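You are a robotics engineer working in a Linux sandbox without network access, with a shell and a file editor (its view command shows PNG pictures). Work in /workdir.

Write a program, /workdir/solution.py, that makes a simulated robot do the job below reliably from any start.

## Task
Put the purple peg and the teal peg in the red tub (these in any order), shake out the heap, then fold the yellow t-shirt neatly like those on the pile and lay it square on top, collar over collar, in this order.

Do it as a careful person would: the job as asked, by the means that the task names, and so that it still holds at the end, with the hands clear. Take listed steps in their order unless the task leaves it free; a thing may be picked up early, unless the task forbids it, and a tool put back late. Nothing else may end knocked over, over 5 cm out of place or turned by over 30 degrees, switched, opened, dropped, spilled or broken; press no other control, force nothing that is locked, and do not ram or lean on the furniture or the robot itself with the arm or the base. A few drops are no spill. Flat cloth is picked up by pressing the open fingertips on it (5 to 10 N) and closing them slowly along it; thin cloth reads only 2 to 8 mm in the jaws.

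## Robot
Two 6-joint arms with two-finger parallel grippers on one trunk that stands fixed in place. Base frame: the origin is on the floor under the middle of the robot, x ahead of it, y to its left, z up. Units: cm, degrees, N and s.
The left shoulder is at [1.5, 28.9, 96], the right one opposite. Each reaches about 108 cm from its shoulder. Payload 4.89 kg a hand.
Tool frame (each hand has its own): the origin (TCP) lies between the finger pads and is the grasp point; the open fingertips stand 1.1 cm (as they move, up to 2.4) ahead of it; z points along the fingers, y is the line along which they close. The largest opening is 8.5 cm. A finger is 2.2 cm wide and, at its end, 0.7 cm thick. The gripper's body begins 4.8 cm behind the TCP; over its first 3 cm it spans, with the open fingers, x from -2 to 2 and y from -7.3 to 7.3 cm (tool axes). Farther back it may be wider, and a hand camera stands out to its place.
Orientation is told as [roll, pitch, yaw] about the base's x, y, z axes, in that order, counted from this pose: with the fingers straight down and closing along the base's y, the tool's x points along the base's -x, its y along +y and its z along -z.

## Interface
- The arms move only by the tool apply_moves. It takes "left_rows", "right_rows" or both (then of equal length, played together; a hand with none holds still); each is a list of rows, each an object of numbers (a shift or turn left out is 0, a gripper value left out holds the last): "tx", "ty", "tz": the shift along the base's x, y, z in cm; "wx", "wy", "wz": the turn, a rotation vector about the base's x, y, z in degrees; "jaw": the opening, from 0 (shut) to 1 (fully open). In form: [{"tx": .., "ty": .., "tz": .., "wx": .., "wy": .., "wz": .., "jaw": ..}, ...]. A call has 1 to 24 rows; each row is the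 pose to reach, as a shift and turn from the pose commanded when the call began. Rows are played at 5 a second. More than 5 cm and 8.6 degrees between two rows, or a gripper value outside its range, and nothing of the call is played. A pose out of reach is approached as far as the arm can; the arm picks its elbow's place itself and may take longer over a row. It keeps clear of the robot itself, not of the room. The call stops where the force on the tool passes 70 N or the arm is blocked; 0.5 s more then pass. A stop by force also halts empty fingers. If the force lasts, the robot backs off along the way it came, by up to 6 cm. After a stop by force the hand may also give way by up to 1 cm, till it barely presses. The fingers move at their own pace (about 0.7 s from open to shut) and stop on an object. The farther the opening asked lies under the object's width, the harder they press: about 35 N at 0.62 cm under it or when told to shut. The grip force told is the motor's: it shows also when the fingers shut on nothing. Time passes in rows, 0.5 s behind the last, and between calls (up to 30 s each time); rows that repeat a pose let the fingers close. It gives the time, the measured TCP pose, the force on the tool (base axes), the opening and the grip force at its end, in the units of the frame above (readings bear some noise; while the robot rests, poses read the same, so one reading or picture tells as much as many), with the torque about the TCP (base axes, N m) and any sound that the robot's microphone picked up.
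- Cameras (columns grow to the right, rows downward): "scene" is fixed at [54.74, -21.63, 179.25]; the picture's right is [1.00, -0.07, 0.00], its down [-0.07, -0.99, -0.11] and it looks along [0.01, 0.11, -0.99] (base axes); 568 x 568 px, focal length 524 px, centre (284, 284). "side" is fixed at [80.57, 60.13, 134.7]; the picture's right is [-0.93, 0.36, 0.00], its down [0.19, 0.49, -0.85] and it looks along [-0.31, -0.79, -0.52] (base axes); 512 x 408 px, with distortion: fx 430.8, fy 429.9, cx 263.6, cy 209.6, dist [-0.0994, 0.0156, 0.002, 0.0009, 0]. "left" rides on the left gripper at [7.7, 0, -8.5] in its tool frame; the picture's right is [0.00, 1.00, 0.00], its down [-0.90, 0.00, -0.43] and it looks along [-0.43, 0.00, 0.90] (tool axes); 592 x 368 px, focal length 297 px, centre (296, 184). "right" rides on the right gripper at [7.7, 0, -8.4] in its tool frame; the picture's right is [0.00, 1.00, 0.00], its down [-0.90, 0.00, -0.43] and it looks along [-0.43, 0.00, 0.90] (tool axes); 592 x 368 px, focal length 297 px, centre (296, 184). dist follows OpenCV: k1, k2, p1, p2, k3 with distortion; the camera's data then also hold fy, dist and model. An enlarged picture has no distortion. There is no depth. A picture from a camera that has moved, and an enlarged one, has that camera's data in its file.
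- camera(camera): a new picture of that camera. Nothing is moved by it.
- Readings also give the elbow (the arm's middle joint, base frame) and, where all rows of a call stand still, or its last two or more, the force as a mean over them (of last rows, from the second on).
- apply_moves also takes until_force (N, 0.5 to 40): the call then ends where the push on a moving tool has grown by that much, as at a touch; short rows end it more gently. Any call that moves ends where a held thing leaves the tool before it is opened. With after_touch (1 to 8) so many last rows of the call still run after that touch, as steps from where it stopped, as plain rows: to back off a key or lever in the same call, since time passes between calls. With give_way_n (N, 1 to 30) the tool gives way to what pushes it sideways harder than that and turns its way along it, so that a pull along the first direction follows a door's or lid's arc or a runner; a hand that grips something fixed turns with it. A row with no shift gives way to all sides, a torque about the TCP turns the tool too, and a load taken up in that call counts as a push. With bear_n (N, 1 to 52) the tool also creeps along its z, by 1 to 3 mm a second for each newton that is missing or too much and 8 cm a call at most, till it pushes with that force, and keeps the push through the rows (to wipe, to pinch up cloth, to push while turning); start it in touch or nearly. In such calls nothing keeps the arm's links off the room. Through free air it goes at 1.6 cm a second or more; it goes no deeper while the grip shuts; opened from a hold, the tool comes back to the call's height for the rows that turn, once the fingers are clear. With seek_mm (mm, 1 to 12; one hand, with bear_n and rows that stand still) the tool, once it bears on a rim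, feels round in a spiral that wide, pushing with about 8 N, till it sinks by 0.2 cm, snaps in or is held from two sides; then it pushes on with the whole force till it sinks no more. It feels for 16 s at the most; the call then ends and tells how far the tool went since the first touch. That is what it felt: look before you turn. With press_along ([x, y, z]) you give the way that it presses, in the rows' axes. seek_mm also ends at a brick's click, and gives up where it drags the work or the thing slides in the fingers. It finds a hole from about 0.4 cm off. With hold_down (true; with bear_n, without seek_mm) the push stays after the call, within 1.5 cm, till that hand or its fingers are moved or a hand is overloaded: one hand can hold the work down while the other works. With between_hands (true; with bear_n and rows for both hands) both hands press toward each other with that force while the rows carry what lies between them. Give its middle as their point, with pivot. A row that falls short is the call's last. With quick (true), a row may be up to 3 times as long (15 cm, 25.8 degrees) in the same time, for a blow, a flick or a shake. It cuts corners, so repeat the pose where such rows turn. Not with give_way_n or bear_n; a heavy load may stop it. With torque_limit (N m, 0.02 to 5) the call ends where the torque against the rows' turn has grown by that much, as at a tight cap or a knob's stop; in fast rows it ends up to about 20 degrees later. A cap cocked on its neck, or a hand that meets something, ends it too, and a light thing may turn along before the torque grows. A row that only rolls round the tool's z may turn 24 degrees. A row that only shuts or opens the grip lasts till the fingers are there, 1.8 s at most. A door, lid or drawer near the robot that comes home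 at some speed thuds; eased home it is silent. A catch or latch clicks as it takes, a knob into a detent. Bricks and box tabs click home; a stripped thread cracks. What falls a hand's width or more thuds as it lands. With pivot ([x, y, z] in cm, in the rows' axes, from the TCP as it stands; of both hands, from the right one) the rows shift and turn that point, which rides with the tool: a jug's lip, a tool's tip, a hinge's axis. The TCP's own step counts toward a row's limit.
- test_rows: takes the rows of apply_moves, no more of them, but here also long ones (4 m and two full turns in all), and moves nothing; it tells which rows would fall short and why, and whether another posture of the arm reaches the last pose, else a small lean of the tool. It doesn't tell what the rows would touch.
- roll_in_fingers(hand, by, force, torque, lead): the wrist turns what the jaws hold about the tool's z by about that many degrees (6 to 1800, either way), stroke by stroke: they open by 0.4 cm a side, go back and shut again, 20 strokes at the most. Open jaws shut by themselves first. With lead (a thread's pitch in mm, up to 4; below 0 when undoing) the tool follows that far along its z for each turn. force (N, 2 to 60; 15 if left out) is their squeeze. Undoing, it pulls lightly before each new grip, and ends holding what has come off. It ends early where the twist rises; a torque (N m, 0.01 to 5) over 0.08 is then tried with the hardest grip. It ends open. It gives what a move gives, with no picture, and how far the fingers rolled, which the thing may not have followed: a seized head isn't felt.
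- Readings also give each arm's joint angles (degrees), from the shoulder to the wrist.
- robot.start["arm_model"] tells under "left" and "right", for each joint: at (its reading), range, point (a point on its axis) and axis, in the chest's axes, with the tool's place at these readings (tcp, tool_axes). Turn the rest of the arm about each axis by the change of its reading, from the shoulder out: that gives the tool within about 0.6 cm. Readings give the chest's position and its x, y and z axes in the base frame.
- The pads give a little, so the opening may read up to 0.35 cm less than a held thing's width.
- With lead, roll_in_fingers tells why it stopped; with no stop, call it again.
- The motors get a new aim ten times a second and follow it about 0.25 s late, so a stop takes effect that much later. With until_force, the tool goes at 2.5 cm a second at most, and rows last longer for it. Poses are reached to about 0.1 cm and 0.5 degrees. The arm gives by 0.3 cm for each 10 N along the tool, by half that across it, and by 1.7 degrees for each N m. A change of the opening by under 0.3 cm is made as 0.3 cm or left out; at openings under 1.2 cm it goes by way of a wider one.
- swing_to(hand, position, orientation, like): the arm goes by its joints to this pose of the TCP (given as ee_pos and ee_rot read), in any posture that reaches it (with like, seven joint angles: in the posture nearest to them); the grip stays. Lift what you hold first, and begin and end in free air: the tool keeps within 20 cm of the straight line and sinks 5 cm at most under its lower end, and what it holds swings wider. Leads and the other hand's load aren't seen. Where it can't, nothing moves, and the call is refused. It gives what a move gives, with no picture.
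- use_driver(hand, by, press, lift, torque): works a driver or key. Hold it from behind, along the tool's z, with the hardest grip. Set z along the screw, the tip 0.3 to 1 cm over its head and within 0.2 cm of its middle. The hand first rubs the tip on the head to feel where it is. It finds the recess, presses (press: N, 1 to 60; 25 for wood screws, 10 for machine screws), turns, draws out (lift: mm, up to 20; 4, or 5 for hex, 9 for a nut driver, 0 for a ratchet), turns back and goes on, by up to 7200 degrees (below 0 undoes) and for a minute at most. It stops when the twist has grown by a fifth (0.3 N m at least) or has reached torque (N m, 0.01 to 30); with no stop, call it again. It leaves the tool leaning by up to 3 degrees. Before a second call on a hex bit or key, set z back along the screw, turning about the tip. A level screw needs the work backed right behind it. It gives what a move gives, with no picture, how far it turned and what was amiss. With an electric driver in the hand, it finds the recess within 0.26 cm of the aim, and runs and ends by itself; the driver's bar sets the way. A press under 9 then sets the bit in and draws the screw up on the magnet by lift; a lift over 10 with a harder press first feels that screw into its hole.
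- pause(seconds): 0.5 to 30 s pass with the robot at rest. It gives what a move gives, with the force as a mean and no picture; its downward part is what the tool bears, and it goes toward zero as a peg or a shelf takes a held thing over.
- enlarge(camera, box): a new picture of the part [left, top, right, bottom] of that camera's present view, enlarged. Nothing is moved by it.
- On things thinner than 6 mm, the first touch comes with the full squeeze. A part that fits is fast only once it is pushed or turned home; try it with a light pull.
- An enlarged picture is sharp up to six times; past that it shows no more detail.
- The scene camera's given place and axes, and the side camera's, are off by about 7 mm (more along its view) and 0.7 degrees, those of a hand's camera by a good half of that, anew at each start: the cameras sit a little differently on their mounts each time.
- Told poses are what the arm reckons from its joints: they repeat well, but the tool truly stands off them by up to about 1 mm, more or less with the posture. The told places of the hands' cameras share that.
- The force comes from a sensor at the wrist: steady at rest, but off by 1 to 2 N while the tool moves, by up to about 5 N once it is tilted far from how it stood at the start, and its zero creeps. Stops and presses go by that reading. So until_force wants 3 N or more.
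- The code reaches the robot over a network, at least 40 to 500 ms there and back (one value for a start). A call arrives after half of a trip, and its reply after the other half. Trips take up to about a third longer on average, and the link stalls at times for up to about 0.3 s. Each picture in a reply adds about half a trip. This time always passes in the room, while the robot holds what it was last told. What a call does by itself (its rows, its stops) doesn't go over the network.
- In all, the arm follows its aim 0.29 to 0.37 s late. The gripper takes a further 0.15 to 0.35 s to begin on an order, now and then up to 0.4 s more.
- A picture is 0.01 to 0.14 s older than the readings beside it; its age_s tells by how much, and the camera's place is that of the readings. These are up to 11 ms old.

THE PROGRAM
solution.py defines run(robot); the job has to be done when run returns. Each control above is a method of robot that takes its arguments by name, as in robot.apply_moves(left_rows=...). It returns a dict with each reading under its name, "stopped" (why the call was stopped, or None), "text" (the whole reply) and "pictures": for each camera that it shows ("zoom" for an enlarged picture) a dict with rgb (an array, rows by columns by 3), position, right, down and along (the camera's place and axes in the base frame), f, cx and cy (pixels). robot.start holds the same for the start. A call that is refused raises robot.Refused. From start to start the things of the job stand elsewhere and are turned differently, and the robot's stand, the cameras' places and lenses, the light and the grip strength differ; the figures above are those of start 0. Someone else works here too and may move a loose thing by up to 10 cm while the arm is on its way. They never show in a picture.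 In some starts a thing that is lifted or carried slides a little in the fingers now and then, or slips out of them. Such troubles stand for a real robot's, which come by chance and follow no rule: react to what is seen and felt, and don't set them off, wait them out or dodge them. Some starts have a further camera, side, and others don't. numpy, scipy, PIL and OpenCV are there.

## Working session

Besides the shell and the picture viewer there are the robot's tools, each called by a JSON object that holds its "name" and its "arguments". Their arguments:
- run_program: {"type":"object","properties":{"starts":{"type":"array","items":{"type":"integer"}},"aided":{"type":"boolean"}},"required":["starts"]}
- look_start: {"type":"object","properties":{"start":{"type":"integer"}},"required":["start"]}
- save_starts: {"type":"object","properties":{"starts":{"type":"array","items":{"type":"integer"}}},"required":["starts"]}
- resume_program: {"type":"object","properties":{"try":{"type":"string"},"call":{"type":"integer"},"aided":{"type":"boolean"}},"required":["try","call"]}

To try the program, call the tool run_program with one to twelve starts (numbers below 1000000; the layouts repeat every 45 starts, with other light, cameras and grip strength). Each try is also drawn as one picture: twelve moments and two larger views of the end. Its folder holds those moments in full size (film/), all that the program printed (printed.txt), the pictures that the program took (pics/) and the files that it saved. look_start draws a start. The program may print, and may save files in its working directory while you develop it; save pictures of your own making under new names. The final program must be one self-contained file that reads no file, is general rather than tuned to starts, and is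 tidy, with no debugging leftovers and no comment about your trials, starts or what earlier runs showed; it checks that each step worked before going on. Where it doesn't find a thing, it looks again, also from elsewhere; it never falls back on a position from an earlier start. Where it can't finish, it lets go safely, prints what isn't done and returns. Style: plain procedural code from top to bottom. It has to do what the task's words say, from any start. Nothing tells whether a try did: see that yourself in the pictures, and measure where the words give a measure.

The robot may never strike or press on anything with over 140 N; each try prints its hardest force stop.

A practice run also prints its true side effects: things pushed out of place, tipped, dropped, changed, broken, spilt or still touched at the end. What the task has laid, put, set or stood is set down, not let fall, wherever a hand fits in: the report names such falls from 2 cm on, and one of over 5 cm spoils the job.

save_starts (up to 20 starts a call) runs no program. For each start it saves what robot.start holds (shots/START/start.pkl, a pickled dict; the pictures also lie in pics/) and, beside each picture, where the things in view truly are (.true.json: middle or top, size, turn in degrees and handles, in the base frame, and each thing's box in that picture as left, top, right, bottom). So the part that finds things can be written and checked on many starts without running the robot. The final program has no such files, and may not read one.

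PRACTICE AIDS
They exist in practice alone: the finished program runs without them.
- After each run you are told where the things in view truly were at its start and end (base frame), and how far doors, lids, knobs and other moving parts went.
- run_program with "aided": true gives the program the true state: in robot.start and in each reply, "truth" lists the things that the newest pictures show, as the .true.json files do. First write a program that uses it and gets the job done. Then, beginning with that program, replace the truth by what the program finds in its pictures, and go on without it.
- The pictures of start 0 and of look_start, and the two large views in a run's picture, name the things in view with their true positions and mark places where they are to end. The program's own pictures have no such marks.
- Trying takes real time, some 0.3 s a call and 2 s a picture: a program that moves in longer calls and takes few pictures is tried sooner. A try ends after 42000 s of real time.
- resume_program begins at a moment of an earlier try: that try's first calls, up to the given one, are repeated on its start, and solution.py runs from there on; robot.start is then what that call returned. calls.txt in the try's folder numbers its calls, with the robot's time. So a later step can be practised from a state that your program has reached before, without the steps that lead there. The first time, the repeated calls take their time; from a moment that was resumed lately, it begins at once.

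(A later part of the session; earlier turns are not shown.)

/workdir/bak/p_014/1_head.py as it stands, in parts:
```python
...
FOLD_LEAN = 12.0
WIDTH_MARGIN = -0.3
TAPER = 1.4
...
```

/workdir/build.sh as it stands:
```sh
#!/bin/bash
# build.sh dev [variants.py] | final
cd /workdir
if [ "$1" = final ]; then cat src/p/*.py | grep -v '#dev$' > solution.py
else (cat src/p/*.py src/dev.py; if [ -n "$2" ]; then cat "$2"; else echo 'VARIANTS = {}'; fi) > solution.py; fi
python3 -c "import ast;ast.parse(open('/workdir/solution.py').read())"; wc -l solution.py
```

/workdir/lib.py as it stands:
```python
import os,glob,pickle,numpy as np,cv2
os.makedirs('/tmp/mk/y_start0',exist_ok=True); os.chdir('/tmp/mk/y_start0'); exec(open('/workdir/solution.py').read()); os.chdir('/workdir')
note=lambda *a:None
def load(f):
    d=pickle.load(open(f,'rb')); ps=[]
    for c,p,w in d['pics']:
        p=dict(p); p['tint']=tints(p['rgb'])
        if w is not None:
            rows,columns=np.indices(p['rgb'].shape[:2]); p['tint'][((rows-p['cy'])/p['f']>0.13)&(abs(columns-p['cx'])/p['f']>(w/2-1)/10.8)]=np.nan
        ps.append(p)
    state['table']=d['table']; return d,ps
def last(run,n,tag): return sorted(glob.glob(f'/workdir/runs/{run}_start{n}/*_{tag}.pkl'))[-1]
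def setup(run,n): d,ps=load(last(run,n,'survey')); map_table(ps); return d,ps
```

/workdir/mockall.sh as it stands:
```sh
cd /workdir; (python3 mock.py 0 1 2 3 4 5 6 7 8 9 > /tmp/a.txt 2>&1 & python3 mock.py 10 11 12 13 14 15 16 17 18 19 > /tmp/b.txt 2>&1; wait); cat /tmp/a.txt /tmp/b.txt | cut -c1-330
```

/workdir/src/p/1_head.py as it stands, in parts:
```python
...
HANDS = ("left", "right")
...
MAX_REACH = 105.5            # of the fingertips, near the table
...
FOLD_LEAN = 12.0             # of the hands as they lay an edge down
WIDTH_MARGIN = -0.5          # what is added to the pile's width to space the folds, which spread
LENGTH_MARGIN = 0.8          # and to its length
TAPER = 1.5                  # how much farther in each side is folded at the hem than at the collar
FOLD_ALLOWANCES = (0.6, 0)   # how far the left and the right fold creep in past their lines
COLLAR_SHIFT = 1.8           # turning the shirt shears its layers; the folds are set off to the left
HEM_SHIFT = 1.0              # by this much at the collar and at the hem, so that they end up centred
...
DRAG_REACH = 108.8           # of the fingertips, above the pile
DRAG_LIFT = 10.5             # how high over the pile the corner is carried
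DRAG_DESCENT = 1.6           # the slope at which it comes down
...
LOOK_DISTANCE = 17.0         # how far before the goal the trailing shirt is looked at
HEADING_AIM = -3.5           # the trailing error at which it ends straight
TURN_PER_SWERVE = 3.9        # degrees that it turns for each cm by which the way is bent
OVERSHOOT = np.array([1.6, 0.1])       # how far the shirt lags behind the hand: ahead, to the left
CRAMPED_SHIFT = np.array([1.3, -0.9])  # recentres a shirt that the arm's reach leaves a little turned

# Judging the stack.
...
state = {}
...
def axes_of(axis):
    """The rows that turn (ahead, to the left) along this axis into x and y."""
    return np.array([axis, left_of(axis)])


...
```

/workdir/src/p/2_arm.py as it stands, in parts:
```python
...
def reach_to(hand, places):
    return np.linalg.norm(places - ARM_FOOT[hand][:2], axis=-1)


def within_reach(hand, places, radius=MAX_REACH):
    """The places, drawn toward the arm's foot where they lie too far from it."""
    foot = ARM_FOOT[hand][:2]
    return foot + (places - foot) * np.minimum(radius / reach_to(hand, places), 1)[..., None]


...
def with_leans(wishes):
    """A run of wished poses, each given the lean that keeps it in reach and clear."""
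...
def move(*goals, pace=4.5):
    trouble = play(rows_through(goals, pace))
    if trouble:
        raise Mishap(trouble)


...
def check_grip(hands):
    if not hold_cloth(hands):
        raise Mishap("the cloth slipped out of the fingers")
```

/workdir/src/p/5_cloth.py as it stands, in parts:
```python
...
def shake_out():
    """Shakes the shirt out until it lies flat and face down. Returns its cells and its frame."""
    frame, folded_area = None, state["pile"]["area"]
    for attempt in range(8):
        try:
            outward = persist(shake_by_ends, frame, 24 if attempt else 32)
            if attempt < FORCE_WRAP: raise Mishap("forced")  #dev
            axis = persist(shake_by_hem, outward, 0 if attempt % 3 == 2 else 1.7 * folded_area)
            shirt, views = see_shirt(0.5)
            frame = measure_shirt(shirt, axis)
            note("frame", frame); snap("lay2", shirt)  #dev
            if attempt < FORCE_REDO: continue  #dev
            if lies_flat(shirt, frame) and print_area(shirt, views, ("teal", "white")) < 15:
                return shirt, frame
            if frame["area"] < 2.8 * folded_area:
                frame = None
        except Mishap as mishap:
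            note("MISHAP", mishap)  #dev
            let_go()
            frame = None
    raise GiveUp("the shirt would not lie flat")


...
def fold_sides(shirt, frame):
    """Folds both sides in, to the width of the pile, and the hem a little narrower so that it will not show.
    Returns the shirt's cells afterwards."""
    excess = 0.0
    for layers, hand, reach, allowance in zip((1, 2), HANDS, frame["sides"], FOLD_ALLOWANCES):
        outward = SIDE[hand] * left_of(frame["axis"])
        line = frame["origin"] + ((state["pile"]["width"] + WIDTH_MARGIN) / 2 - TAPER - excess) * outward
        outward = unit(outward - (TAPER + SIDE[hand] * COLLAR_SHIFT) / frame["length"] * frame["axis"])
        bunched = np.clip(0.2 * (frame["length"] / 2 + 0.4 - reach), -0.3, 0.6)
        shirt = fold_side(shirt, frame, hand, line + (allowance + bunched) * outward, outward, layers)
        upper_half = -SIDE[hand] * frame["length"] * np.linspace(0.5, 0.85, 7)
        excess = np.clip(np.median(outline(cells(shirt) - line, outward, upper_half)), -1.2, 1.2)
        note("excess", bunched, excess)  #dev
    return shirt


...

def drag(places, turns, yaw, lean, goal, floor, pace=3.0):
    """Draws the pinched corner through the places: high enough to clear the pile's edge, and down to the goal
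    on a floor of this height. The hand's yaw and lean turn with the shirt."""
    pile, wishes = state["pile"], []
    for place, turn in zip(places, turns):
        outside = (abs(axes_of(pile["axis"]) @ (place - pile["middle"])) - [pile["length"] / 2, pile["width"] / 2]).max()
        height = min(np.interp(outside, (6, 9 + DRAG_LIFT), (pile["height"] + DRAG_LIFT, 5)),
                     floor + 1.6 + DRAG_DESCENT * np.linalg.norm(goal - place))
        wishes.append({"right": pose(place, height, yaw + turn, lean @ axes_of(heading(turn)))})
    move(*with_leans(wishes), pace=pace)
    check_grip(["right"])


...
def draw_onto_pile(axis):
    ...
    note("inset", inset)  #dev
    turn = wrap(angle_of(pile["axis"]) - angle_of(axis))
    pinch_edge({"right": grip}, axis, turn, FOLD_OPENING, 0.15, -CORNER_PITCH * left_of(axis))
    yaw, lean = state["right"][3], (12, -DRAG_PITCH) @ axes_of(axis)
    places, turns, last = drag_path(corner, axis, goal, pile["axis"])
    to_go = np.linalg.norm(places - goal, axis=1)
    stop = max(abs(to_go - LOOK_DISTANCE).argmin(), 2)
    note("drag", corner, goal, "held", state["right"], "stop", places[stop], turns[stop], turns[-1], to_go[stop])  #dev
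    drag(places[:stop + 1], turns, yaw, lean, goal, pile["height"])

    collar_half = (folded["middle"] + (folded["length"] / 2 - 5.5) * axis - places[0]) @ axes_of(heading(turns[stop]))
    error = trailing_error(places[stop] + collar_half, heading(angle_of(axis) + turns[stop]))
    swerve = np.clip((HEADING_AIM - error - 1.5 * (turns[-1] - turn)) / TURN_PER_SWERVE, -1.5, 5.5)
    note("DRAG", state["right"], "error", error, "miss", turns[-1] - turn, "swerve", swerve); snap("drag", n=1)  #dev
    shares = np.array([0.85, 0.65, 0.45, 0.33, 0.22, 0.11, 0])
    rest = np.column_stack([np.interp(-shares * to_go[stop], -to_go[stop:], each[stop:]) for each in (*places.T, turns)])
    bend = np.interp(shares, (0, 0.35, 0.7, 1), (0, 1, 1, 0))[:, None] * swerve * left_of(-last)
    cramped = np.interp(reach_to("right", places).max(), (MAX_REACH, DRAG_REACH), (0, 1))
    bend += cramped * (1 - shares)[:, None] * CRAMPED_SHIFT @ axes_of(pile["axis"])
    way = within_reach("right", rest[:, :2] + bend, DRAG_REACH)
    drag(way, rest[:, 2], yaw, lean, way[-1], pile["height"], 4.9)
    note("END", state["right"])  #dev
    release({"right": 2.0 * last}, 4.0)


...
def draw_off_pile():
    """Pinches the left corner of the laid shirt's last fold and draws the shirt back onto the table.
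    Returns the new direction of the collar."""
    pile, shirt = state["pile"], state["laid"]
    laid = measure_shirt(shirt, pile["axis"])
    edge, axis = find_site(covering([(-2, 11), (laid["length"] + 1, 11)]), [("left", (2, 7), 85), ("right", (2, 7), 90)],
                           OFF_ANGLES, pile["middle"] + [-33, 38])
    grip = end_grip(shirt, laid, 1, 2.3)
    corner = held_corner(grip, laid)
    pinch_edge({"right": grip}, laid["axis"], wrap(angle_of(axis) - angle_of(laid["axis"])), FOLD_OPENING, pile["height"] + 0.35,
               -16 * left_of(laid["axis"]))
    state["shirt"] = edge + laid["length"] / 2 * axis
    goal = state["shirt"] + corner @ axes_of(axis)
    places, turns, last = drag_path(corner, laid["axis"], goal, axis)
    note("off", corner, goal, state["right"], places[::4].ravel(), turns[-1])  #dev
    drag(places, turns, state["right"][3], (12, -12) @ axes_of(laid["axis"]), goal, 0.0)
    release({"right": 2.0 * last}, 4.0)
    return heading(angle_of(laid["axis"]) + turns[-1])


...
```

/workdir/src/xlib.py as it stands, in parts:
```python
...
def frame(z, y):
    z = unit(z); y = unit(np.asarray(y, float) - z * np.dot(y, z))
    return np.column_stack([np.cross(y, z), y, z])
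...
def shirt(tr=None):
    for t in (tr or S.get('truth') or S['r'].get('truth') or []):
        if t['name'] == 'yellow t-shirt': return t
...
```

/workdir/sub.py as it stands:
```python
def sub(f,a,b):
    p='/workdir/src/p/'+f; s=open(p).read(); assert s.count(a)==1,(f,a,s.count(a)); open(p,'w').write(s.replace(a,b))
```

```bash
cd /workdir && cat > /tmp/e20.py <<'EOF'
from sub import sub
H='1_head.py'; C='5_cloth.py'
sub(H,'WIDTH_MARGIN = -0.5 ','WIDTH_MARGIN = -0.3 ')
sub(H,'FOLD_ALLOWANCES = (0.6, 0)   # how far the left and the right fold creep in past their lines','FOLD_CREEPS = (0.45, -0.25)  # how far the left and the right fold creep in past their lines')
sub(C,'for layers, hand, reach, allowance in zip((1, 2), HANDS, frame["sides"], FOLD_ALLOWANCES):','for layers, hand, reach, creep in zip((1, 2), HANDS, frame["sides"], FOLD_CREEPS):')
sub(C,'line + (allowance + bunched) * outward','line + (creep + bunched) * outward')
sub(H,'COLLAR_SHIFT = 1.8 ','COLLAR_SHIFT = 1.3 ')
sub(C,'bunched = np.clip(0.2 * (frame["length"] / 2 + 0.4 - reach), -0.3, 0.6)','bunched = np.clip(0.15 * (frame["length"] / 2 - reach), -0.4, 0.4)')
sub(C,'/ 2 - TAPER - excess) * outward','/ 2 - TAPER - excess / 2) * outward')
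sub(C,'for attempt in range(8):','for attempt in range(6):')
sub(H,'''HEADING_AIM = -3.5           # the trailing error at which it ends straight
TURN_PER_SWERVE = 3.9        # degrees that it turns for each cm by which the way is bent
OVERSHOOT = np.array([1.6, 0.1])       # how far the shirt lags behind the hand: ahead, to the left
CRAMPED_SHIFT = np.array([1.3, -0.9])  # recentres a shirt that the arm's reach leaves a little turned
''','''HEADING_AIM = -2.0           # the trailing error at which it ends straight
TURN_PER_SWERVE = 3.9        # degrees that it turns for each cm by which the way is bent
TURN_PER_RIGHTING = 0.33     # and for each degree by which a far-leaning hand rights itself
OVERSHOOT = np.array([1.8, 0.4])  # how far the shirt lags behind the hand: ahead, to the left
CRAMPED_OVERSHOOT = 0.3      # and ahead, where the way runs along the end of the arm's reach
''')
sub(H,'DRAG_LIFT = 10.5 ','DRAG_LIFT = 11.0 ')
sub(C,'''def drag(places, turns, yaw, lean, goal, floor, pace=3.0):
    """Draws the pinched corner through the places: high enough to clear the pile's edge, and down to the goal
    on a floor of this height. The hand's yaw and lean turn with the shirt."""
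''','''def drag_poses(places, turns, yaw, lean, floor):
    """Poses that draw the pinched corner through the places: high enough to clear the pile's edge, and at last
    down to a floor of this height. The hand's yaw and lean turn with the shirt."""
''')
sub(C,'np.linalg.norm(goal - place))','np.linalg.norm(places[-1] - place))')
sub(C,'''    move(*with_leans(wishes), pace=pace)
    check_grip(["right"])
''','''    return with_leans(wishes)


def drag(poses, pace=3.0):
    move(*poses, pace=pace)
    check_grip(["right"])
''')
sub(C,'''    drag(places[:stop + 1], turns, yaw, lean, goal, pile["height"])
''','''    poses = drag_poses(places, turns, yaw, lean, pile["height"])
    drag(poses[:stop + 1])
''')
sub(C,'''    swerve = np.clip((HEADING_AIM - error - 1.5 * (turns[-1] - turn)) / TURN_PER_SWERVE, -1.5, 5.5)
''','''    righting = np.hypot(*poses[stop]["right"][4:6]) - np.hypot(*poses[-1]["right"][4:6])
    to_come = 1.5 * (turns[-1] - turn) + TURN_PER_RIGHTING * max(righting - 7, 0)
    swerve = np.clip((HEADING_AIM - error - to_come) / TURN_PER_SWERVE, -1.5, 5.5)
''')
sub(C,'''    cramped = np.interp(reach_to("right", places).max(), (MAX_REACH, DRAG_REACH), (0, 1))
    bend += cramped * (1 - shares)[:, None] * CRAMPED_SHIFT @ axes_of(pile["axis"])
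    way = within_reach("right", rest[:, :2] + bend, DRAG_REACH)
    drag(way, rest[:, 2], yaw, lean, way[-1], pile["height"], 4.9)
''','''    cramped = np.interp(reach_to("right", places).max(), (DRAG_REACH - 2, DRAG_REACH), (0, 1))
    bend += cramped * (OVERSHOOT[0] - CRAMPED_OVERSHOOT) * (1 - shares)[:, None] * pile["axis"]
    way = within_reach("right", rest[:, :2] + bend, DRAG_REACH)
    drag(drag_poses(way, rest[:, 2], yaw, lean, pile["height"]), 4.9)
''')
sub(C,'''    drag(places, turns, state["right"][3], (12, -12) @ axes_of(laid["axis"]), goal, 0.0)
''','''    drag(drag_poses(places, turns, state["right"][3], (12, -12) @ axes_of(laid["axis"]), 0.0))
''')
EOF
PYTHONPATH=/workdir python3 /tmp/e20.py && grep -n "FOLD_ALLOW\|CRAMPED" src/p/*.py; grep -h "path miss" runs/01[89]_start*/log.txt | awk '{print $3, $8}' | sort -n | tr '\n' ';'; for d in runs/01[89]_start*; do echo $d $(grep -h "path miss" $d/log.txt | head -1); done
```

```text
src/p/1_head.py:95:CRAMPED_OVERSHOOT = 0.3      # and ahead, where the way runs along the end of the arm's reach
src/p/5_cloth.py:513:    bend += cramped * (OVERSHOOT[0] - CRAMPED_OVERSHOOT) * (1 - shares)[:, None] * pile["axis"]
0.148 93.73;0.2553 87.1;0.4701 98.31;0.4944 99.21;0.8226 108.3;0.8302 99.26;0.9849 97.58;1.021 105.9;1.101 98.7;1.143 101.7;1.231 101.8;1.31 104.2;1.311 106.5;1.416 105.5;1.522 106.9;1.62 108;1.64 108.8;3.205 108.8;4.532 108.8;4.589 108.8;6.576 108.8;11.46 108.8;12.87 108.8;15.83 108.8;16.74 108.8;runs/018_start363 path miss 6.576 slant 50.33 32.08 reach 108.8
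runs/018_start364
runs/018_start368 path miss 1.231 slant 33.59 25.35 reach 101.8
runs/018_start369 path miss 1.311 slant 39 22.07 reach 106.5
runs/018_start371 path miss 15.83 slant 53.35 33.71 reach 108.8
runs/018_start373 path miss 1.416 slant 39.71 24.51 reach 105.5
runs/018_start376 path miss 1.143 slant 32.65 22.2 reach 101.7
runs/018_start377 path miss 0.9849 slant 27.03 19.59 reach 97.58
runs/018_start380 path miss 1.101 slant 31.06 23 reach 98.7
runs/018_start385 path miss 3.205 slant 39.41 39.41 reach 108.8
runs/018_start386 path miss 0.8226 slant 36.26 13.79 reach 108.3
runs/018_start389 path miss 4.589 slant 46.8 30.75 reach 108.8
runs/019_start406 path miss 1.31 slant 36.41 27.22 reach 104.2
runs/019_start407 path miss 1.021 slant 27.53 20.45 reach 105.9
runs/019_start408 path miss 11.46 slant 56.07 28.99 reach 108.8
runs/019_start409 path miss 1.62 slant 44.54 22.14 reach 108
runs/019_start412
runs/019_start416 path miss 16.74 slant 76.11 37.92 reach 108.8
runs/019_start417
runs/019_start420 path miss 1.522 slant 41.37 20.32 reach 106.9
runs/019_start424 path miss 0.8302 slant 33.74 27.93 reach 99.26
runs/019_start426 path miss 0.4701 slant 19.9 8.585 reach 98.31
runs/019_start431 path miss 1.64 slant 38.91 27.17 reach 108.8
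runs/019_start434 path miss 4.532 slant 47.65 29.85 reach 108.8
```

```bash
cd /workdir && sed -i 's/^CRAMPED_OVERSHOOT = 0.3 /CRAMPED_OVERSHOOT = 0.6 /' src/p/1_head.py && ./build.sh dev && ./mockall.sh 2>&1 | tail -45
```

```text
1482 solution.py
start 0 sim 236 cpu 6.4 stage 8 {}
start 1 sim 238 cpu 6.7 stage 8 {}
start 2 sim 239 cpu 6.9 stage 8 {}
start 3 sim 240 cpu 6.3 stage 8 {('pinch', 1): [0.0, 1.3, 0.0]}
start 4 sim 248 cpu 8.1 stage 8 {}
start 5 sim 235 cpu 6.6 stage 8 {('pinch', 3): [0.0, 1.9, 0.0]}
start 6 sim 236 cpu 6.8 stage 8 {}
start 7 sim 238 cpu 6.6 stage 8 {}
start 8 sim 241 cpu 7.0 stage 8 {}
start 9 sim 243 cpu 6.4 stage 8 {}
start 10 sim 239 cpu 7.7 stage 8 {}
start 11 sim 242 cpu 6.6 stage 8 {}
start 12 sim 240 cpu 6.4 stage 8 {}
start 13 sim 238 cpu 8.4 stage 8 {}
start 14 sim 236 cpu 6.5 stage 8 {}
start 15 sim 244 cpu 6.5 stage 8 {('feel', 0): [0.0, 0.0, 1.2]}
start 16 sim 245 cpu 7.9 stage 8 {}
start 17 sim 239 cpu 6.8 stage 8 {}
start 18 sim 241 cpu 6.3 stage 8 {}
start 19 sim 240 cpu 6.3 stage 8 {}
```

{"name": "run_program", "arguments": {"starts": [453,461,475,476,471,479,463,30,31,32,33,34], "aided": true}}

```text
start 453: the program ran to its end; ended at 310 s after 136 calls; force stops 0; side effects: none; picture: runs/020_start453/film.png
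truly, at the start (base frame, cm): purple peg middle [72.6, -30.4, 74.8], turned -32.0 degrees; red tub top [52.5, 0.8, 74.4], turned 107.0 degrees; teal peg middle [88.3, -33.4, 74.8], turned 13.0 degrees; yellow t-shirt middle [84.4, -7.6, 77.2], its own corners (two of the hem, then the upper outer ends) [[79.2, -13.5, 74.1], [83.6, -7.8, 74.1], [94.8, -11.1, 74.1], [75.1, -6.1, 74.1]], the middle of its top edge [91.9, -3.3, 74.5], 20% lying open; red tub middle [52.5, 0.8, 75.5], turned -73.0 degrees; small washing basket middle [73.9, 23.7, 78.2], turned -135.0 degrees
truly, at the end (base frame, cm): purple peg middle [54.6, -0.4, 75.2], turned -77.0 degrees; red tub top [52.4, 0.8, 74.4], turned 107.0 degrees; teal peg middle [50.3, 2.2, 75.2], turned -73.0 degrees; yellow t-shirt middle [109.4, -49.9, 79.6], its own corners (two of the hem, then the upper outer ends) [[117.2, -43.2, 78.6], [117.5, -48.9, 79.5], [112.2, -52.0, 79.7], [110.9, -42.4, 79.3]], the middle of its top edge [117.8, -42.7, 78.1], 25% lying open; folded blue t-shirt middle [107.9, -51.1, 77.1], turned -64.0 degrees; folded green t-shirt middle [109.3, -49.3, 75.0], turned -57.0 degrees
Not done: lay it square on the pile (an edge of the shirt lies 3.2 cm off the pile's).

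start 461: the program ran to its end; ended at 449 s after 173 calls; force stops 0; side effects: none; picture: runs/020_start461/film.png
truly, at the start (base frame, cm): purple peg middle [77.9, -20.0, 74.8], turned -48.0 degrees; red tub top [51.4, 14.1, 74.4], turned 129.0 degrees; teal peg middle [89.1, -23.2, 74.8], turned 39.0 degrees; yellow t-shirt middle [85.3, 4.8, 77.2], its own corners (two of the hem, then the upper outer ends) [[90.5, 10.7, 74.1], [86.1, 5.0, 74.1], [74.9, 8.2, 74.1], [94.6, 3.2, 74.1]], the middle of its top edge [77.8, 0.4, 74.5], 21% lying open; red tub middle [51.4, 14.1, 75.5], turned -51.0 degrees; small washing basket middle [79.6, 37.5, 78.2], turned -146.0 degrees
truly, at the end (base frame, cm): purple peg middle [54.8, 14.6, 75.2], turned -54.0 degrees; red tub top [51.9, 14.5, 74.4], turned 130.0 degrees; teal peg middle [50.0, 15.3, 75.2], turned -49.0 degrees; yellow t-shirt middle [108.0, -31.9, 79.6], its own corners (two of the hem, then the upper outer ends) [[111.4, -22.3, 78.3], [116.6, -28.2, 79.0], [110.1, -23.7, 80.2], [114.1, -26.5, 78.8]], the middle of its top edge [114.1, -22.6, 79.0], 25% lying open; folded blue t-shirt middle [110.0, -32.3, 77.1], turned -58.0 degrees; folded green t-shirt middle [110.8, -31.5, 75.0], turned -57.0 degrees
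Not done: lay it square on the pile (an edge of the shirt lies 4.2 cm off the pile's).

start 475: the program ran to its end; ended at 340 s after 136 calls; force stops 0; side effects: none; picture: runs/020_start475/film.png
truly, at the start (base frame, cm): purple peg middle [78.1, -17.7, 74.8], turned -144.0 degrees; red tub top [52.3, 13.0, 74.4], turned 155.0 degrees; teal peg middle [87.7, -25.1, 74.8], turned -92.0 degrees; yellow t-shirt middle [85.3, 4.8, 77.2], its own corners (two of the hem, then the upper outer ends) [[90.5, 10.7, 74.1], [86.1, 5.0, 74.1], [74.9, 8.2, 74.1], [94.6, 3.2, 74.1]], the middle of its top edge [77.8, 0.4, 74.5], 21% lying open; red tub middle [52.3, 13.0, 75.5], turned -25.0 degrees; small washing basket middle [75.4, 37.7, 78.2], turned -140.0 degrees
truly, at the end (base frame, cm): purple peg middle [54.4, 13.8, 75.2], turned 151.0 degrees; red tub top [52.2, 12.8, 74.4], turned 155.0 degrees; teal peg middle [49.6, 12.2, 75.2], turned 156.0 degrees; yellow t-shirt middle [109.4, -35.3, 79.7], its own corners (two of the hem, then the upper outer ends) [[111.7, -23.5, 78.3], [116.3, -31.6, 80.0], [112.8, -30.6, 80.3], [113.9, -36.4, 79.2]], the middle of its top edge [116.1, -25.7, 78.6], 27% lying open; folded blue t-shirt middle [108.2, -35.9, 77.1], turned -43.0 degrees; folded green t-shirt middle [108.6, -34.9, 75.0], turned -46.0 degrees; small washing basket middle [75.4, 37.7, 78.2], turned -140.0 degrees
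Not done: lay it square on the pile (an edge of the shirt lies 2.6 cm off the pile's).

start 476: the program ran to its end; ended at 372 s after 161 calls; force stops 0; side effects: none; picture: runs/020_start476/film.png
truly, at the start (base frame, cm): purple peg middle [75.2, -18.1, 74.8], turned -166.0 degrees; red tub top [52.6, 15.3, 74.4], turned 143.0 degrees; teal peg middle [89.4, -25.8, 74.8], turned -20.0 degrees; yellow t-shirt middle [84.4, 6.5, 77.2], its own corners (two of the hem, then the upper outer ends) [[79.2, 0.6, 74.1], [83.6, 6.3, 74.1], [94.8, 3.1, 74.1], [75.1, 8.1, 74.1]], the middle of its top edge [91.9, 10.9, 74.5], 20% lying open; red tub middle [52.6, 15.3, 75.5], turned -37.0 degrees; small washing basket middle [79.7, 39.7, 78.2], turned -148.0 degrees
truly, at the end (base frame, cm): purple peg middle [54.6, 15.7, 75.2], turned 141.0 degrees; red tub top [52.3, 15.3, 74.4], turned 142.0 degrees; teal peg middle [50.1, 15.8, 75.2], turned -41.0 degrees; yellow t-shirt middle [104.6, -37.3, 79.5], its own corners (two of the hem, then the upper outer ends) [[108.9, -27.7, 78.6], [111.2, -34.7, 79.1], [108.7, -36.4, 79.1], [106.6, -28.7, 79.4]], the middle of its top edge [113.6, -30.2, 77.9], 27% lying open; folded blue t-shirt middle [104.4, -37.4, 77.1], turned -46.0 degrees; folded green t-shirt middle [105.0, -36.6, 75.0], turned -49.0 degrees; red tub middle [52.3, 15.3, 75.5], turned -38.0 degrees

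start 471: the program ran to its end; ended at 291 s after 132 calls; force stops 0; side effects: none; picture: runs/020_start471/film.png
truly, at the start (base frame, cm): purple peg middle [67.3, -24.8, 74.8], turned 68.0 degrees; red tub top [43.7, 3.7, 74.4], turned 145.0 degrees; teal peg middle [79.6, -27.3, 74.8], turned 92.0 degrees; yellow t-shirt middle [78.2, -2.3, 77.2], its own corners (two of the hem, then the upper outer ends) [[83.5, 3.6, 74.1], [79.0, -2.1, 74.1], [67.8, 1.2, 74.1], [87.5, -3.8, 74.1]], the middle of its top edge [70.7, -6.6, 74.5], 21% lying open; red tub middle [43.7, 3.7, 75.5], turned -35.0 degrees; small washing basket middle [72.5, 30.5, 78.2], turned -141.0 degrees
truly, at the end (base frame, cm): purple peg middle [46.5, 3.9, 75.2], turned -37.0 degrees; red tub top [43.7, 3.7, 74.4], turned 145.0 degrees; teal peg middle [41.4, 3.6, 75.2], turned 145.0 degrees; yellow t-shirt middle [100.5, -38.3, 79.6], its own corners (two of the hem, then the upper outer ends) [[101.8, -28.8, 78.7], [103.3, -32.1, 79.0], [97.5, -31.6, 80.2], [107.7, -34.8, 79.5]], the middle of its top edge [106.1, -27.4, 78.2], 27% lying open; folded blue t-shirt middle [101.2, -37.6, 77.1], turned -25.0 degrees; folded green t-shirt middle [101.1, -36.4, 75.0], turned -27.0 degrees; small washing basket middle [72.5, 30.5, 78.2], turned -141.0 degrees

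start 479: the program ran to its end; ended at 305 s after 142 calls; force stops 0; side effects: none; picture: runs/020_start479/film.png
truly, at the start (base frame, cm): purple peg middle [74.4, -32.9, 74.8], turned -101.0 degrees; red tub top [56.0, -7.0, 74.4], turned 114.0 degrees; teal peg middle [86.7, -34.9, 74.8], turned -43.0 degrees; yellow t-shirt middle [84.4, -7.6, 77.2], its own corners (two of the hem, then the upper outer ends) [[79.2, -13.5, 74.1], [83.6, -7.8, 74.1], [94.8, -11.1, 74.1], [75.1, -6.1, 74.1]], the middle of its top edge [91.9, -3.3, 74.5], 20% lying open; small washing basket middle [75.5, 20.5, 78.2], turned -118.0 degrees; red tub middle [56.0, -7.0, 75.5], turned -66.0 degrees
truly, at the end (base frame, cm): purple peg middle [58.5, -7.5, 75.2], turned 108.0 degrees; red tub top [56.0, -7.0, 74.4], turned 114.0 degrees; teal peg middle [54.1, -5.8, 75.2], turned -65.0 degrees; yellow t-shirt middle [112.5, -49.8, 79.5], its own corners (two of the hem, then the upper outer ends) [[113.1, -40.1, 78.3], [120.6, -52.6, 78.6], [120.3, -47.2, 78.5], [110.8, -42.5, 79.5]], the middle of its top edge [116.9, -39.6, 76.8], 29% lying open; folded blue t-shirt middle [110.6, -49.9, 77.1], turned -23.0 degrees; folded green t-shirt middle [110.6, -48.8, 75.0], turned -26.0 degrees

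start 463: the program ran to its end; ended at 301 s after 137 calls; force stops 0; side effects: none; picture: runs/020_start463/film.png
truly, at the start (base frame, cm): purple peg middle [65.2, -23.8, 74.8], turned 45.0 degrees; red tub top [50.7, 3.7, 74.4], turned 143.0 degrees; teal peg middle [80.3, -24.3, 74.8], turned -161.0 degrees; yellow t-shirt middle [78.2, -2.3, 77.2], its own corners (two of the hem, then the upper outer ends) [[83.5, 3.6, 74.1], [79.0, -2.1, 74.1], [67.8, 1.2, 74.1], [87.5, -3.8, 74.1]], the middle of its top edge [70.7, -6.6, 74.5], 21% lying open; red tub middle [50.7, 3.7, 75.5], turned -37.0 degrees; small washing basket middle [68.9, 33.2, 78.2], turned -134.0 degrees
truly, at the end (base frame, cm): purple peg middle [52.9, 4.0, 75.2], turned -41.0 degrees; red tub top [50.6, 3.6, 74.4], turned 143.0 degrees; teal peg middle [48.0, 3.7, 75.2], turned 144.0 degrees; yellow t-shirt middle [98.8, -43.6, 79.6], its own corners (two of the hem, then the upper outer ends) [[104.6, -38.2, 78.7], [106.4, -41.2, 78.5], [101.5, -37.9, 80.6], [104.1, -42.8, 79.7]], the middle of its top edge [109.1, -36.6, 78.2], 28% lying open; folded blue t-shirt middle [99.3, -43.0, 77.1], turned -53.0 degrees; folded green t-shirt middle [100.3, -42.6, 75.0], turned -55.0 degrees; small washing basket middle [68.9, 33.2, 78.2], turned -134.0 degrees

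start 30: the program ran to its end; ended at 305 s after 141 calls; force stops 0; side effects: none; picture: runs/020_start30/film.png
truly, at the start (base frame, cm): purple peg middle [77.1, -16.2, 74.8], turned -179.0 degrees; red tub top [55.1, 17.0, 74.4], turned 113.0 degrees; teal peg middle [87.4, -20.4, 74.8], turned -68.0 degrees; yellow t-shirt middle [84.4, 6.5, 77.2], its own corners (two of the hem, then the upper outer ends) [[79.2, 0.6, 74.1], [83.6, 6.3, 74.1], [94.8, 3.1, 74.1], [75.1, 8.1, 74.1]], the middle of its top edge [91.9, 10.9, 74.5], 20% lying open; red tub middle [55.1, 17.0, 75.5], turned -67.0 degrees; small washing basket middle [75.0, 37.9, 78.2], turned -138.0 degrees
truly, at the end (base frame, cm): purple peg middle [57.4, 16.3, 75.2], turned 108.0 degrees; red tub top [55.0, 17.0, 74.4], turned 113.0 degrees; teal peg middle [52.9, 18.4, 75.2], turned -67.0 degrees; yellow t-shirt middle [108.7, -33.5, 79.8], its own corners (two of the hem, then the upper outer ends) [[113.8, -23.9, 78.7], [117.4, -32.4, 78.7], [117.3, -34.0, 79.2], [113.8, -30.1, 79.0]], the middle of its top edge [117.1, -25.8, 78.3], 24% lying open; folded blue t-shirt middle [109.0, -33.7, 77.1], turned -75.0 degrees; folded green t-shirt middle [109.3, -31.9, 75.0], turned -69.0 degrees; red tub middle [55.0, 17.0, 75.5], turned -67.0 degrees; small washing basket middle [75.0, 37.9, 78.2], turned -138.0 degrees

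start 31: the program ran to its end; ended at 305 s after 146 calls; force stops 0; side effects: none; picture: runs/020_start31/film.png
truly, at the start (base frame, cm): purple peg middle [75.0, -18.5, 74.8], turned -43.0 degrees; red tub top [49.8, 13.8, 74.4], turned 118.0 degrees; teal peg middle [88.2, -21.9, 74.8], turned 37.0 degrees; yellow t-shirt middle [84.4, 6.5, 77.2], its own corners (two of the hem, then the upper outer ends) [[79.2, 0.6, 74.1], [83.6, 6.3, 74.1], [94.8, 3.1, 74.1], [75.1, 8.1, 74.1]], the middle of its top edge [91.9, 10.9, 74.5], 20% lying open; small washing basket middle [72.9, 37.1, 78.2], turned -138.0 degrees; red tub middle [49.8, 13.8, 75.5], turned -62.0 degrees
truly, at the end (base frame, cm): purple peg middle [52.0, 13.2, 75.2], turned -65.0 degrees; red tub top [49.8, 13.8, 74.4], turned 118.0 degrees; teal peg middle [47.6, 14.7, 75.2], turned -62.0 degrees; yellow t-shirt middle [107.9, -37.4, 79.5], its own corners (two of the hem, then the upper outer ends) [[103.0, -26.0, 78.2], [118.5, -36.8, 79.3], [106.6, -29.6, 80.5], [107.7, -28.2, 79.3]], the middle of its top edge [116.5, -30.6, 77.6], 28% lying open; folded blue t-shirt middle [107.6, -38.3, 77.1], turned -40.0 degrees; folded green t-shirt middle [108.0, -36.6, 75.0], turned -42.0 degrees; small washing basket middle [72.9, 37.1, 78.2], turned -138.0 degrees

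start 32: the program ran to its end; ended at 330 s after 136 calls; force stops 0; side effects: none; picture: runs/020_start32/film.png
truly, at the start (base frame, cm): purple peg middle [68.2, -18.9, 74.8], turned 10.0 degrees; red tub top [49.0, 7.9, 74.4], turned 122.0 degrees; teal peg middle [87.5, -28.2, 74.8], turned 44.0 degrees; yellow t-shirt middle [81.8, 1.2, 77.2], its own corners (two of the hem, then the upper outer ends) [[87.0, 7.2, 74.1], [82.5, 1.4, 74.1], [71.3, 4.7, 74.1], [91.1, -0.3, 74.1]], the middle of its top edge [74.2, -3.1, 74.5], 21% lying open; red tub middle [49.0, 7.9, 75.5], turned -58.0 degrees; small washing basket middle [74.9, 32.7, 78.2], turned -115.0 degrees
truly, at the end (base frame, cm): purple peg middle [51.0, 6.3, 75.2], turned -65.0 degrees; red tub top [48.5, 7.6, 74.4], turned 123.0 degrees; teal peg middle [46.1, 7.7, 75.2], turned -57.0 degrees; yellow t-shirt middle [108.7, -33.8, 79.6], its own corners (two of the hem, then the upper outer ends) [[115.6, -27.9, 79.5], [116.5, -30.3, 79.1], [110.2, -26.9, 80.2], [115.8, -35.9, 79.0]], the middle of its top edge [116.0, -25.1, 77.5], 25% lying open; folded blue t-shirt middle [106.3, -34.6, 77.1], turned -47.0 degrees; folded green t-shirt middle [106.9, -32.0, 75.0], turned -41.0 degrees; small washing basket middle [74.9, 32.7, 78.2], turned -115.0 degrees
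Not done: lay it square on the pile (an edge of the shirt lies 3.1 cm off the pile's).

start 33: the program ran to its end; ended at 298 s after 139 calls; force stops 0; side effects: none; picture: runs/020_start33/film.png
truly, at the start (base frame, cm): purple peg middle [74.9, -24.6, 74.8], turned -46.0 degrees; red tub top [52.1, 4.5, 74.4], turned 106.0 degrees; teal peg middle [89.0, -27.2, 74.8], turned 12.0 degrees; yellow t-shirt middle [85.3, -2.3, 77.2], its own corners (two of the hem, then the upper outer ends) [[90.5, 3.6, 74.1], [86.1, -2.1, 74.1], [74.9, 1.2, 74.1], [94.6, -3.8, 74.1]], the middle of its top edge [77.8, -6.6, 74.5], 21% lying open; red tub middle [52.1, 4.5, 75.5], turned -74.0 degrees; small washing basket middle [77.8, 28.4, 78.2], turned -120.0 degrees
truly, at the end (base frame, cm): purple peg middle [54.5, 3.5, 75.2], turned -77.0 degrees; red tub top [52.2, 4.5, 74.4], turned 106.0 degrees; teal peg middle [50.4, 6.1, 75.2], turned -73.0 degrees; yellow t-shirt middle [105.6, -43.0, 79.6], its own corners (two of the hem, then the upper outer ends) [[111.4, -34.7, 78.3], [112.0, -42.6, 79.0], [109.0, -37.3, 79.7], [113.9, -42.6, 78.3]], the middle of its top edge [115.4, -34.7, 78.3], 27% lying open; folded blue t-shirt middle [108.0, -42.9, 77.1], turned -65.0 degrees; folded green t-shirt middle [108.4, -42.0, 75.0], turned -68.0 degrees
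Not done: lay it square on the pile (an edge of the shirt lies 2.9 cm off the pile's).

start 34: the program ran to its end; ended at 486 s after 211 calls; force stops 0; side effects: none; picture: runs/020_start34/film.png
truly, at the start (base frame, cm): purple peg middle [71.8, -33.0, 74.8], turned 65.0 degrees; red tub top [52.4, -6.6, 74.4], turned 114.0 degrees; teal peg middle [85.8, -39.1, 74.8], turned 25.0 degrees; yellow t-shirt middle [81.8, -12.9, 77.2], its own corners (two of the hem, then the upper outer ends) [[87.0, -7.0, 74.1], [82.5, -12.7, 74.1], [71.3, -9.4, 74.1], [91.1, -14.5, 74.1]], the middle of its top edge [74.2, -17.2, 74.5], 21% lying open; red tub middle [52.4, -6.6, 75.5], turned -66.0 degrees; small washing basket middle [73.4, 19.8, 78.2], turned -137.0 degrees
truly, at the end (base frame, cm): purple peg middle [54.4, -7.8, 75.2], turned -70.0 degrees; red tub top [52.1, -6.4, 74.4], turned 114.0 degrees; teal peg middle [50.0, -5.6, 75.2], turned -67.0 degrees; yellow t-shirt middle [105.3, -49.4, 79.7], its own corners (two of the hem, then the upper outer ends) [[112.6, -44.2, 78.3], [112.6, -52.8, 79.3], [107.7, -46.4, 81.0], [111.2, -49.9, 79.6]], the middle of its top edge [115.8, -46.9, 76.3], 26% lying open; folded blue t-shirt middle [103.6, -49.8, 77.1], turned -73.0 degrees; folded green t-shirt middle [104.5, -48.2, 75.0], turned -68.0 degrees
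```

```bash
cd /workdir && cp -r src/p bak/p_020 && python3 /tmp/cal3.py 020 2>&1 | cut -c1-260; cat score.py; python3 score.py 020
```

```text
020 30  0 e -10.8 true e -12.1 sw -1.5 miss 12.8 pred -4.1 y  -1.4 ang  11.1 mid [-0.27  0.49] size [20.02 18.03] true c [-0.56 -0.73] bundle 22.9 17.4 shove [-0.37 -1.04] lean [57.1 10.4] goal [-8.92 -6.1 ]
020 31  0 e -14.7 true e -22.7 sw  1.5 miss  0.8 pred -7.6 y  -4.5 ang   1.6 mid [0.04 0.71] size [21.77 20.29] true c [0.59 0.23] bundle 23.4 19.1 shove [-0.29 -0.12] lean [48.   8.6] goal [-9.52 -6.55]
020 32  0 e -15.5 true e -18.0 sw -0.3 miss  4.3 pred -12.4 y  -8.7 ang  -7.4 mid [ 1.12 -2.68] size [21.55 17.51] true c [ 0.99 -1.76] bundle 22.6 16.9 shove [-1.11 -0.36] lean [55.2 13. ] goal [-9.04 -6.94]
020 33  0 e  -5.8 true e -11.3 sw -1.5 miss 15.8 pred  3.8 y  10.8 ang  12.8 mid [-0.79  1.81] size [22.4  19.31] true c [-2.22  0.92] bundle 24.0 17.7 shove [0. 0.] lean [57.6  9.4] goal [-9.48 -6.61]
020 34  0 e -23.8 true e -25.9 sw  2.1 miss  4.2 pred -11.0 y  -8.2 ang  -1.9 mid [-0.12 -1.33] size [20.56 18.06] true c [ 0.92 -0.87] bundle 23.3 18.0 shove [-0.79 -0.51] lean [48.8  6.8] goal [-9.42 -7.19]
020 453 0 e -11.5 true e -13.9 sw -1.5 miss  9.7 pred -7.9 y  -4.3 ang   0.3 mid [ 0.72 -1.06] size [20.63 17.35] true c [ 0.69 -0.75] bundle 22.9 17.4 shove [-1.23 -0.84] lean [57.3 10.1] goal [-8.96 -6.72]
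020 461 0 e  -6.0 true e  -9.8 sw -1.5 miss 14.7 pred  2.6 y   9.2 ang  11.7 mid [-0.38  2.71] size [22.14 19.04] true c [-1.66  1.45] bundle 23.9 17.0 shove [-0.15 -0.38] lean [56.6 11.1] goal [-9.85 -6.07]
020 461 1 e  -1.1 true e  -2.8 sw -1.5 miss 14.3 pred  7.0 y  13.4 ang   8.3 mid [0.17 3.15] size [22.26 19.75] true c [-1.48  1.4 ] bundle 21.6 19.5 shove [0. 0.] lean [52.5 14.7] goal [-8.32 -6.71]
020 463 0 e -14.7 true e -17.5 sw  2.7 miss  0.9 pred -2.8 y  -2.7 ang  -2.0 mid [-0.35 -0.01] size [22.51 19.08] true c [-0.84 -0.1 ] bundle 23.6 18.7 shove [-0.08  0.06] lean [29.   6.3] goal [-10.78  -6.81]
020 471 0 e   3.6 true e   1.9 sw -1.5 miss  0.6 pred -2.0 y  -0.9 ang   4.3 mid [-0.42  0.66] size [22.2 17. ] true c [-0.93  0.34] bundle 23.2 16.7 shove [0. 0.] lean [21.5 11.3] goal [-9.87 -5.81]
020 475 0 e -13.6 true e -14.1 sw -0.3 miss  2.9 pred -12.2 y  -5.4 ang   1.8 mid [ 2.65 -0.88] size [21.29 19.54] true c [ 1.26 -0.47] bundle 21.9 18.5 shove [0. 0.] lean [57.5  9.6] goal [-8.05 -7.64]
020 476 0 e -25.5 true e -30.1 sw  4.0 miss  1.5 pred -7.5 y  -2.9 ang  -0.8 mid [-0.02 -0.52] size [21.75 18.02] true c [ 0.21 -0.07] bundle 23.2 17.1 shove [0. 0.] lean [42.8  9.1] goal [-9.22 -6.53]
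020 479 0 e -27.3 true e -41.7 sw  4.0 miss  5.7 pred -5.3 y  -8.6 ang   0.0 mid [ 0.17 -2.14] size [24.38 18.07] true c [ 0.83 -1.71] bundle 26.1 19.4 shove [0. 0.] lean [54.5  3.8] goal [-10.68  -5.29]
first y mean -2.29 sd 6.06 [1.94 0.88 3.06 1.04] res 2.35
first ang mean 2.63 sd 5.98 [4.22 0.63 2.01 0.99] res 2.81
first mid x mean 0.19 sd 0.89 [-0.58 -0.15 -0.73 -0.14] res 0.55
first mid y mean -0.19 sd 1.50 [1.55 0.24 0.8  0.2 ] res 0.79
all y mean -1.09 sd 7.17 [2.38 0.94 3.28 1.09] res 2.31
all ang mean 3.06 sd 5.94 [3.01 0.47 1.4  0.83] res 3.03
all mid x mean 0.19 sd 0.86 [-0.28 -0.11 -0.58 -0.11] res 0.63
all mid y mean 0.07 sd 1.69 [1.6  0.25 0.82 0.2 ] res 0.76
"""score.py run [starts]: the laid shirt in the frame of the true pile"""
import sys,re
exec(open('/workdir/lib.py').read())
from ortho import sheet
def frame_view(p,c,ax,z,s=11,hw=16,hl=17):
    v,u=np.indices((2*hl*s,2*hw*s)); W=c+((hl-v/s)[...,None]*ax+(hw-u/s)[...,None]*left_of(ax))
    r=np.dstack([W,np.full(u.shape,z)])-p['position']; d=r@p['along']
    return cv2.remap(p['rgb'],(p['cx']+p['f']*(r@p['right'])/d).astype('f4'),(p['cy']+p['f']*(r@p['down'])/d).astype('f4'),cv2.INTER_CUBIC)
ims=[]
for run in sys.argv[1].split(','):
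  for dname in sorted(glob.glob(f'/workdir/runs/{run}_start*'),key=lambda s:int(s.split('start')[-1])):
    n=dname.split('start')[-1]
    if len(sys.argv)>2 and n not in sys.argv[2].split(','): continue
    fs=sorted(glob.glob(dname+'/*_laid.pkl'))
    if not fs: print(n,'-'); continue
    setup(run,n)
    for f in (fs[:1] if run=='012' else fs):
        d,ps=load(f); pile=d['pile']; b=(d['truth'] or {}).get('folded blue t-shirt')
        first=pickle.load(open(sorted(glob.glob(dname+'/*_pile.pkl'))[-1],'rb'))['truth']; b=(first or {}).get('folded blue t-shirt')
        c,ax=(np.array(b['centre'][:2]),heading(b['yaw']+90)) if b else (pile['middle'],pile['axis'])
        m=find_folded(ps,pile["height"]+1.0); P=(cells(m)-c)@axes_of(ax).T
        lo,hi=P.min(0)-.12,P.max(0)+.12; plo,phi=np.percentile(P,2,0),np.percentile(P,98,0); r=rectangle(P)
        t=(d['truth'] or {}).get('yellow t-shirt'); nk=axes_of(ax)@(np.array(t['neck'][:2])-c) if t else np.zeros(2)
        e=[-lo[0]-11.45,hi[0]-11.45,hi[1]-9.45,-lo[1]-9.45]
        txt='%.1fx%.1f f%+.1f c%+.1f l%+.1f r%+.1f fill%.2f'%(hi[1]-lo[1],hi[0]-lo[0],*e,len(P)*CELL**2/np.prod(hi-lo))
        print(run,n.ljust(4),txt,'own %.1fx%.1f a%+.0f fill %.2f'%(r['width'],r['length'],wrap(angle_of(r['axis']),90),len(P)*CELL**2/(r['width']+.25)/(r['length']+.25)),'out %.1f'%max((plo-lo).max(),(hi-phi).max()),'neck',nk.round(1),t and (round(t['neck'][2]-78.2,1),round(t['top_z']-78.2,1)),'seen pile off',(axes_of(ax)@(pile['middle']-c)).round(1),round(wrap(angle_of(pile['axis'])-angle_of(ax)),1))
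        s=9; im=frame_view(ps[-1] if 'last' in sys.argv else ps[0],c,ax,d['table']+pile['height']+1.0,s).copy(); px=lambda q:(int((16-q[1])*s),int((17-q[0])*s))
        cv2.rectangle(im,px((11.45,9.45)),px((-11.45,-9.45)),(0,0,0),1)
        if t:
            for q in t['own_corners']+[t['neck']]: cv2.circle(im,px(axes_of(ax)@(np.array(q[:2])-c)),2,(255,0,255),1)
        cv2.putText(im,run+'/'+n,(3,12),0,.42,(200,0,200)); cv2.putText(im,txt,(1,im.shape[0]-4),0,.37,(0,0,0)); ims.append(im)
sheet(ims,6 if len(ims)>12 else 4)
020 30   19.7x21.8 f-0.3 c-0.8 l+1.0 r-0.1 fill0.77 own 19.4x20.9 a+6 fill 0.79 out 1.4 neck [10.3  2.7] (0.1, 4.9) seen pile off [0.1 0.1] -0.4
020 31   22.5x24.1 f+0.2 c+1.0 l+2.6 r+1.0 fill0.75 own 22.2x22.2 a-7 fill 0.80 out 2.0 neck [11.3 -2. ] (-0.6, 4.1) seen pile off [-0.4  0.4] 1.5
020 32   19.2x24.0 f-0.9 c+2.0 l-2.6 r+2.9 fill0.75 own 19.6x20.6 a-17 fill 0.84 out 2.0 neck [12.3 -2.2] (-0.7, 3.7) seen pile off [ 0.1 -0.7] 0.9
020 33   21.5x24.9 f+1.5 c+0.5 l+3.1 r-0.6 fill0.73 own 19.2x24.4 a+13 fill 0.82 out 2.0 neck [10.2  4.3] (0.1, 4.6) seen pile off [ 0.4 -0.1] 0.1
020 34   19.8x22.5 f-0.2 c-0.1 l-1.0 r+1.9 fill0.76 own 19.9x20.6 a-9 fill 0.80 out 1.5 neck [11.5 -3. ] (-1.9, 4.5) seen pile off [-0.1 -0.2] 1.0
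020 453  19.3x22.0 f-1.3 c+0.4 l-1.0 r+1.5 fill0.82 own 19.3x21.2 a-5 fill 0.83 out 1.4 neck [11.7  0.1] (-0.1, 4.1) seen pile off [ 0.4 -0.6] 0.6
020 461  22.3x25.2 f+1.3 c+1.0 l+4.8 r-1.3 fill0.66 own 20.3x23.8 a+26 fill 0.75 out 2.2 neck [10.2  5.6] (0.1, 4.6) seen pile off [0.3 0.7] 4.1
020 461  22.1x24.7 f+0.8 c+1.0 l+5.0 r-1.8 fill0.68 own 21.6x22.6 a+33 fill 0.74 out 2.0 neck [8.6 6.1] (0.8, 4.9) seen pile off [0.1 0.3] 0.8
020 463  20.7x24.7 f+1.1 c+0.7 l+0.8 r+1.1 fill0.79 own 20.6x24.1 a-2 fill 0.80 out 1.5 neck [11.6 -0.9] (0.0, 4.4) seen pile off [-0.1  0.1] 1.2
020 471  18.4x23.9 f+0.7 c+0.2 l+0.5 r-1.0 fill0.85 own 18.2x23.6 a-0 fill 0.85 out 1.3 neck [11.3 -0.1] (0.0, 4.1) seen pile off [0.2 0.2] 1.6
020 475  21.5x23.1 f-2.8 c+3.0 l+0.3 r+2.2 fill0.80 own 21.2x22.7 a-1 fill 0.81 out 1.4 neck [12.8  1.2] (0.4, 3.9) seen pile off [ 0.5 -0.6] 1.0
020 476  19.4x23.6 f+0.1 c+0.6 l-0.3 r+0.8 fill0.83 own 19.4x22.8 a-3 fill 0.84 out 1.4 neck [11.6 -1.2] (-0.3, 3.5) seen pile off [-0.1 -0.1] 1.1
020 479  19.6x26.9 f+1.6 c+2.4 l-1.8 r+2.6 fill0.81 own 19.4x26.3 a-1 fill 0.82 out 1.9 neck [11.9 -1.8] (-1.4, 4.7) seen pile off [ 0.4 -0.5] 0.8
```

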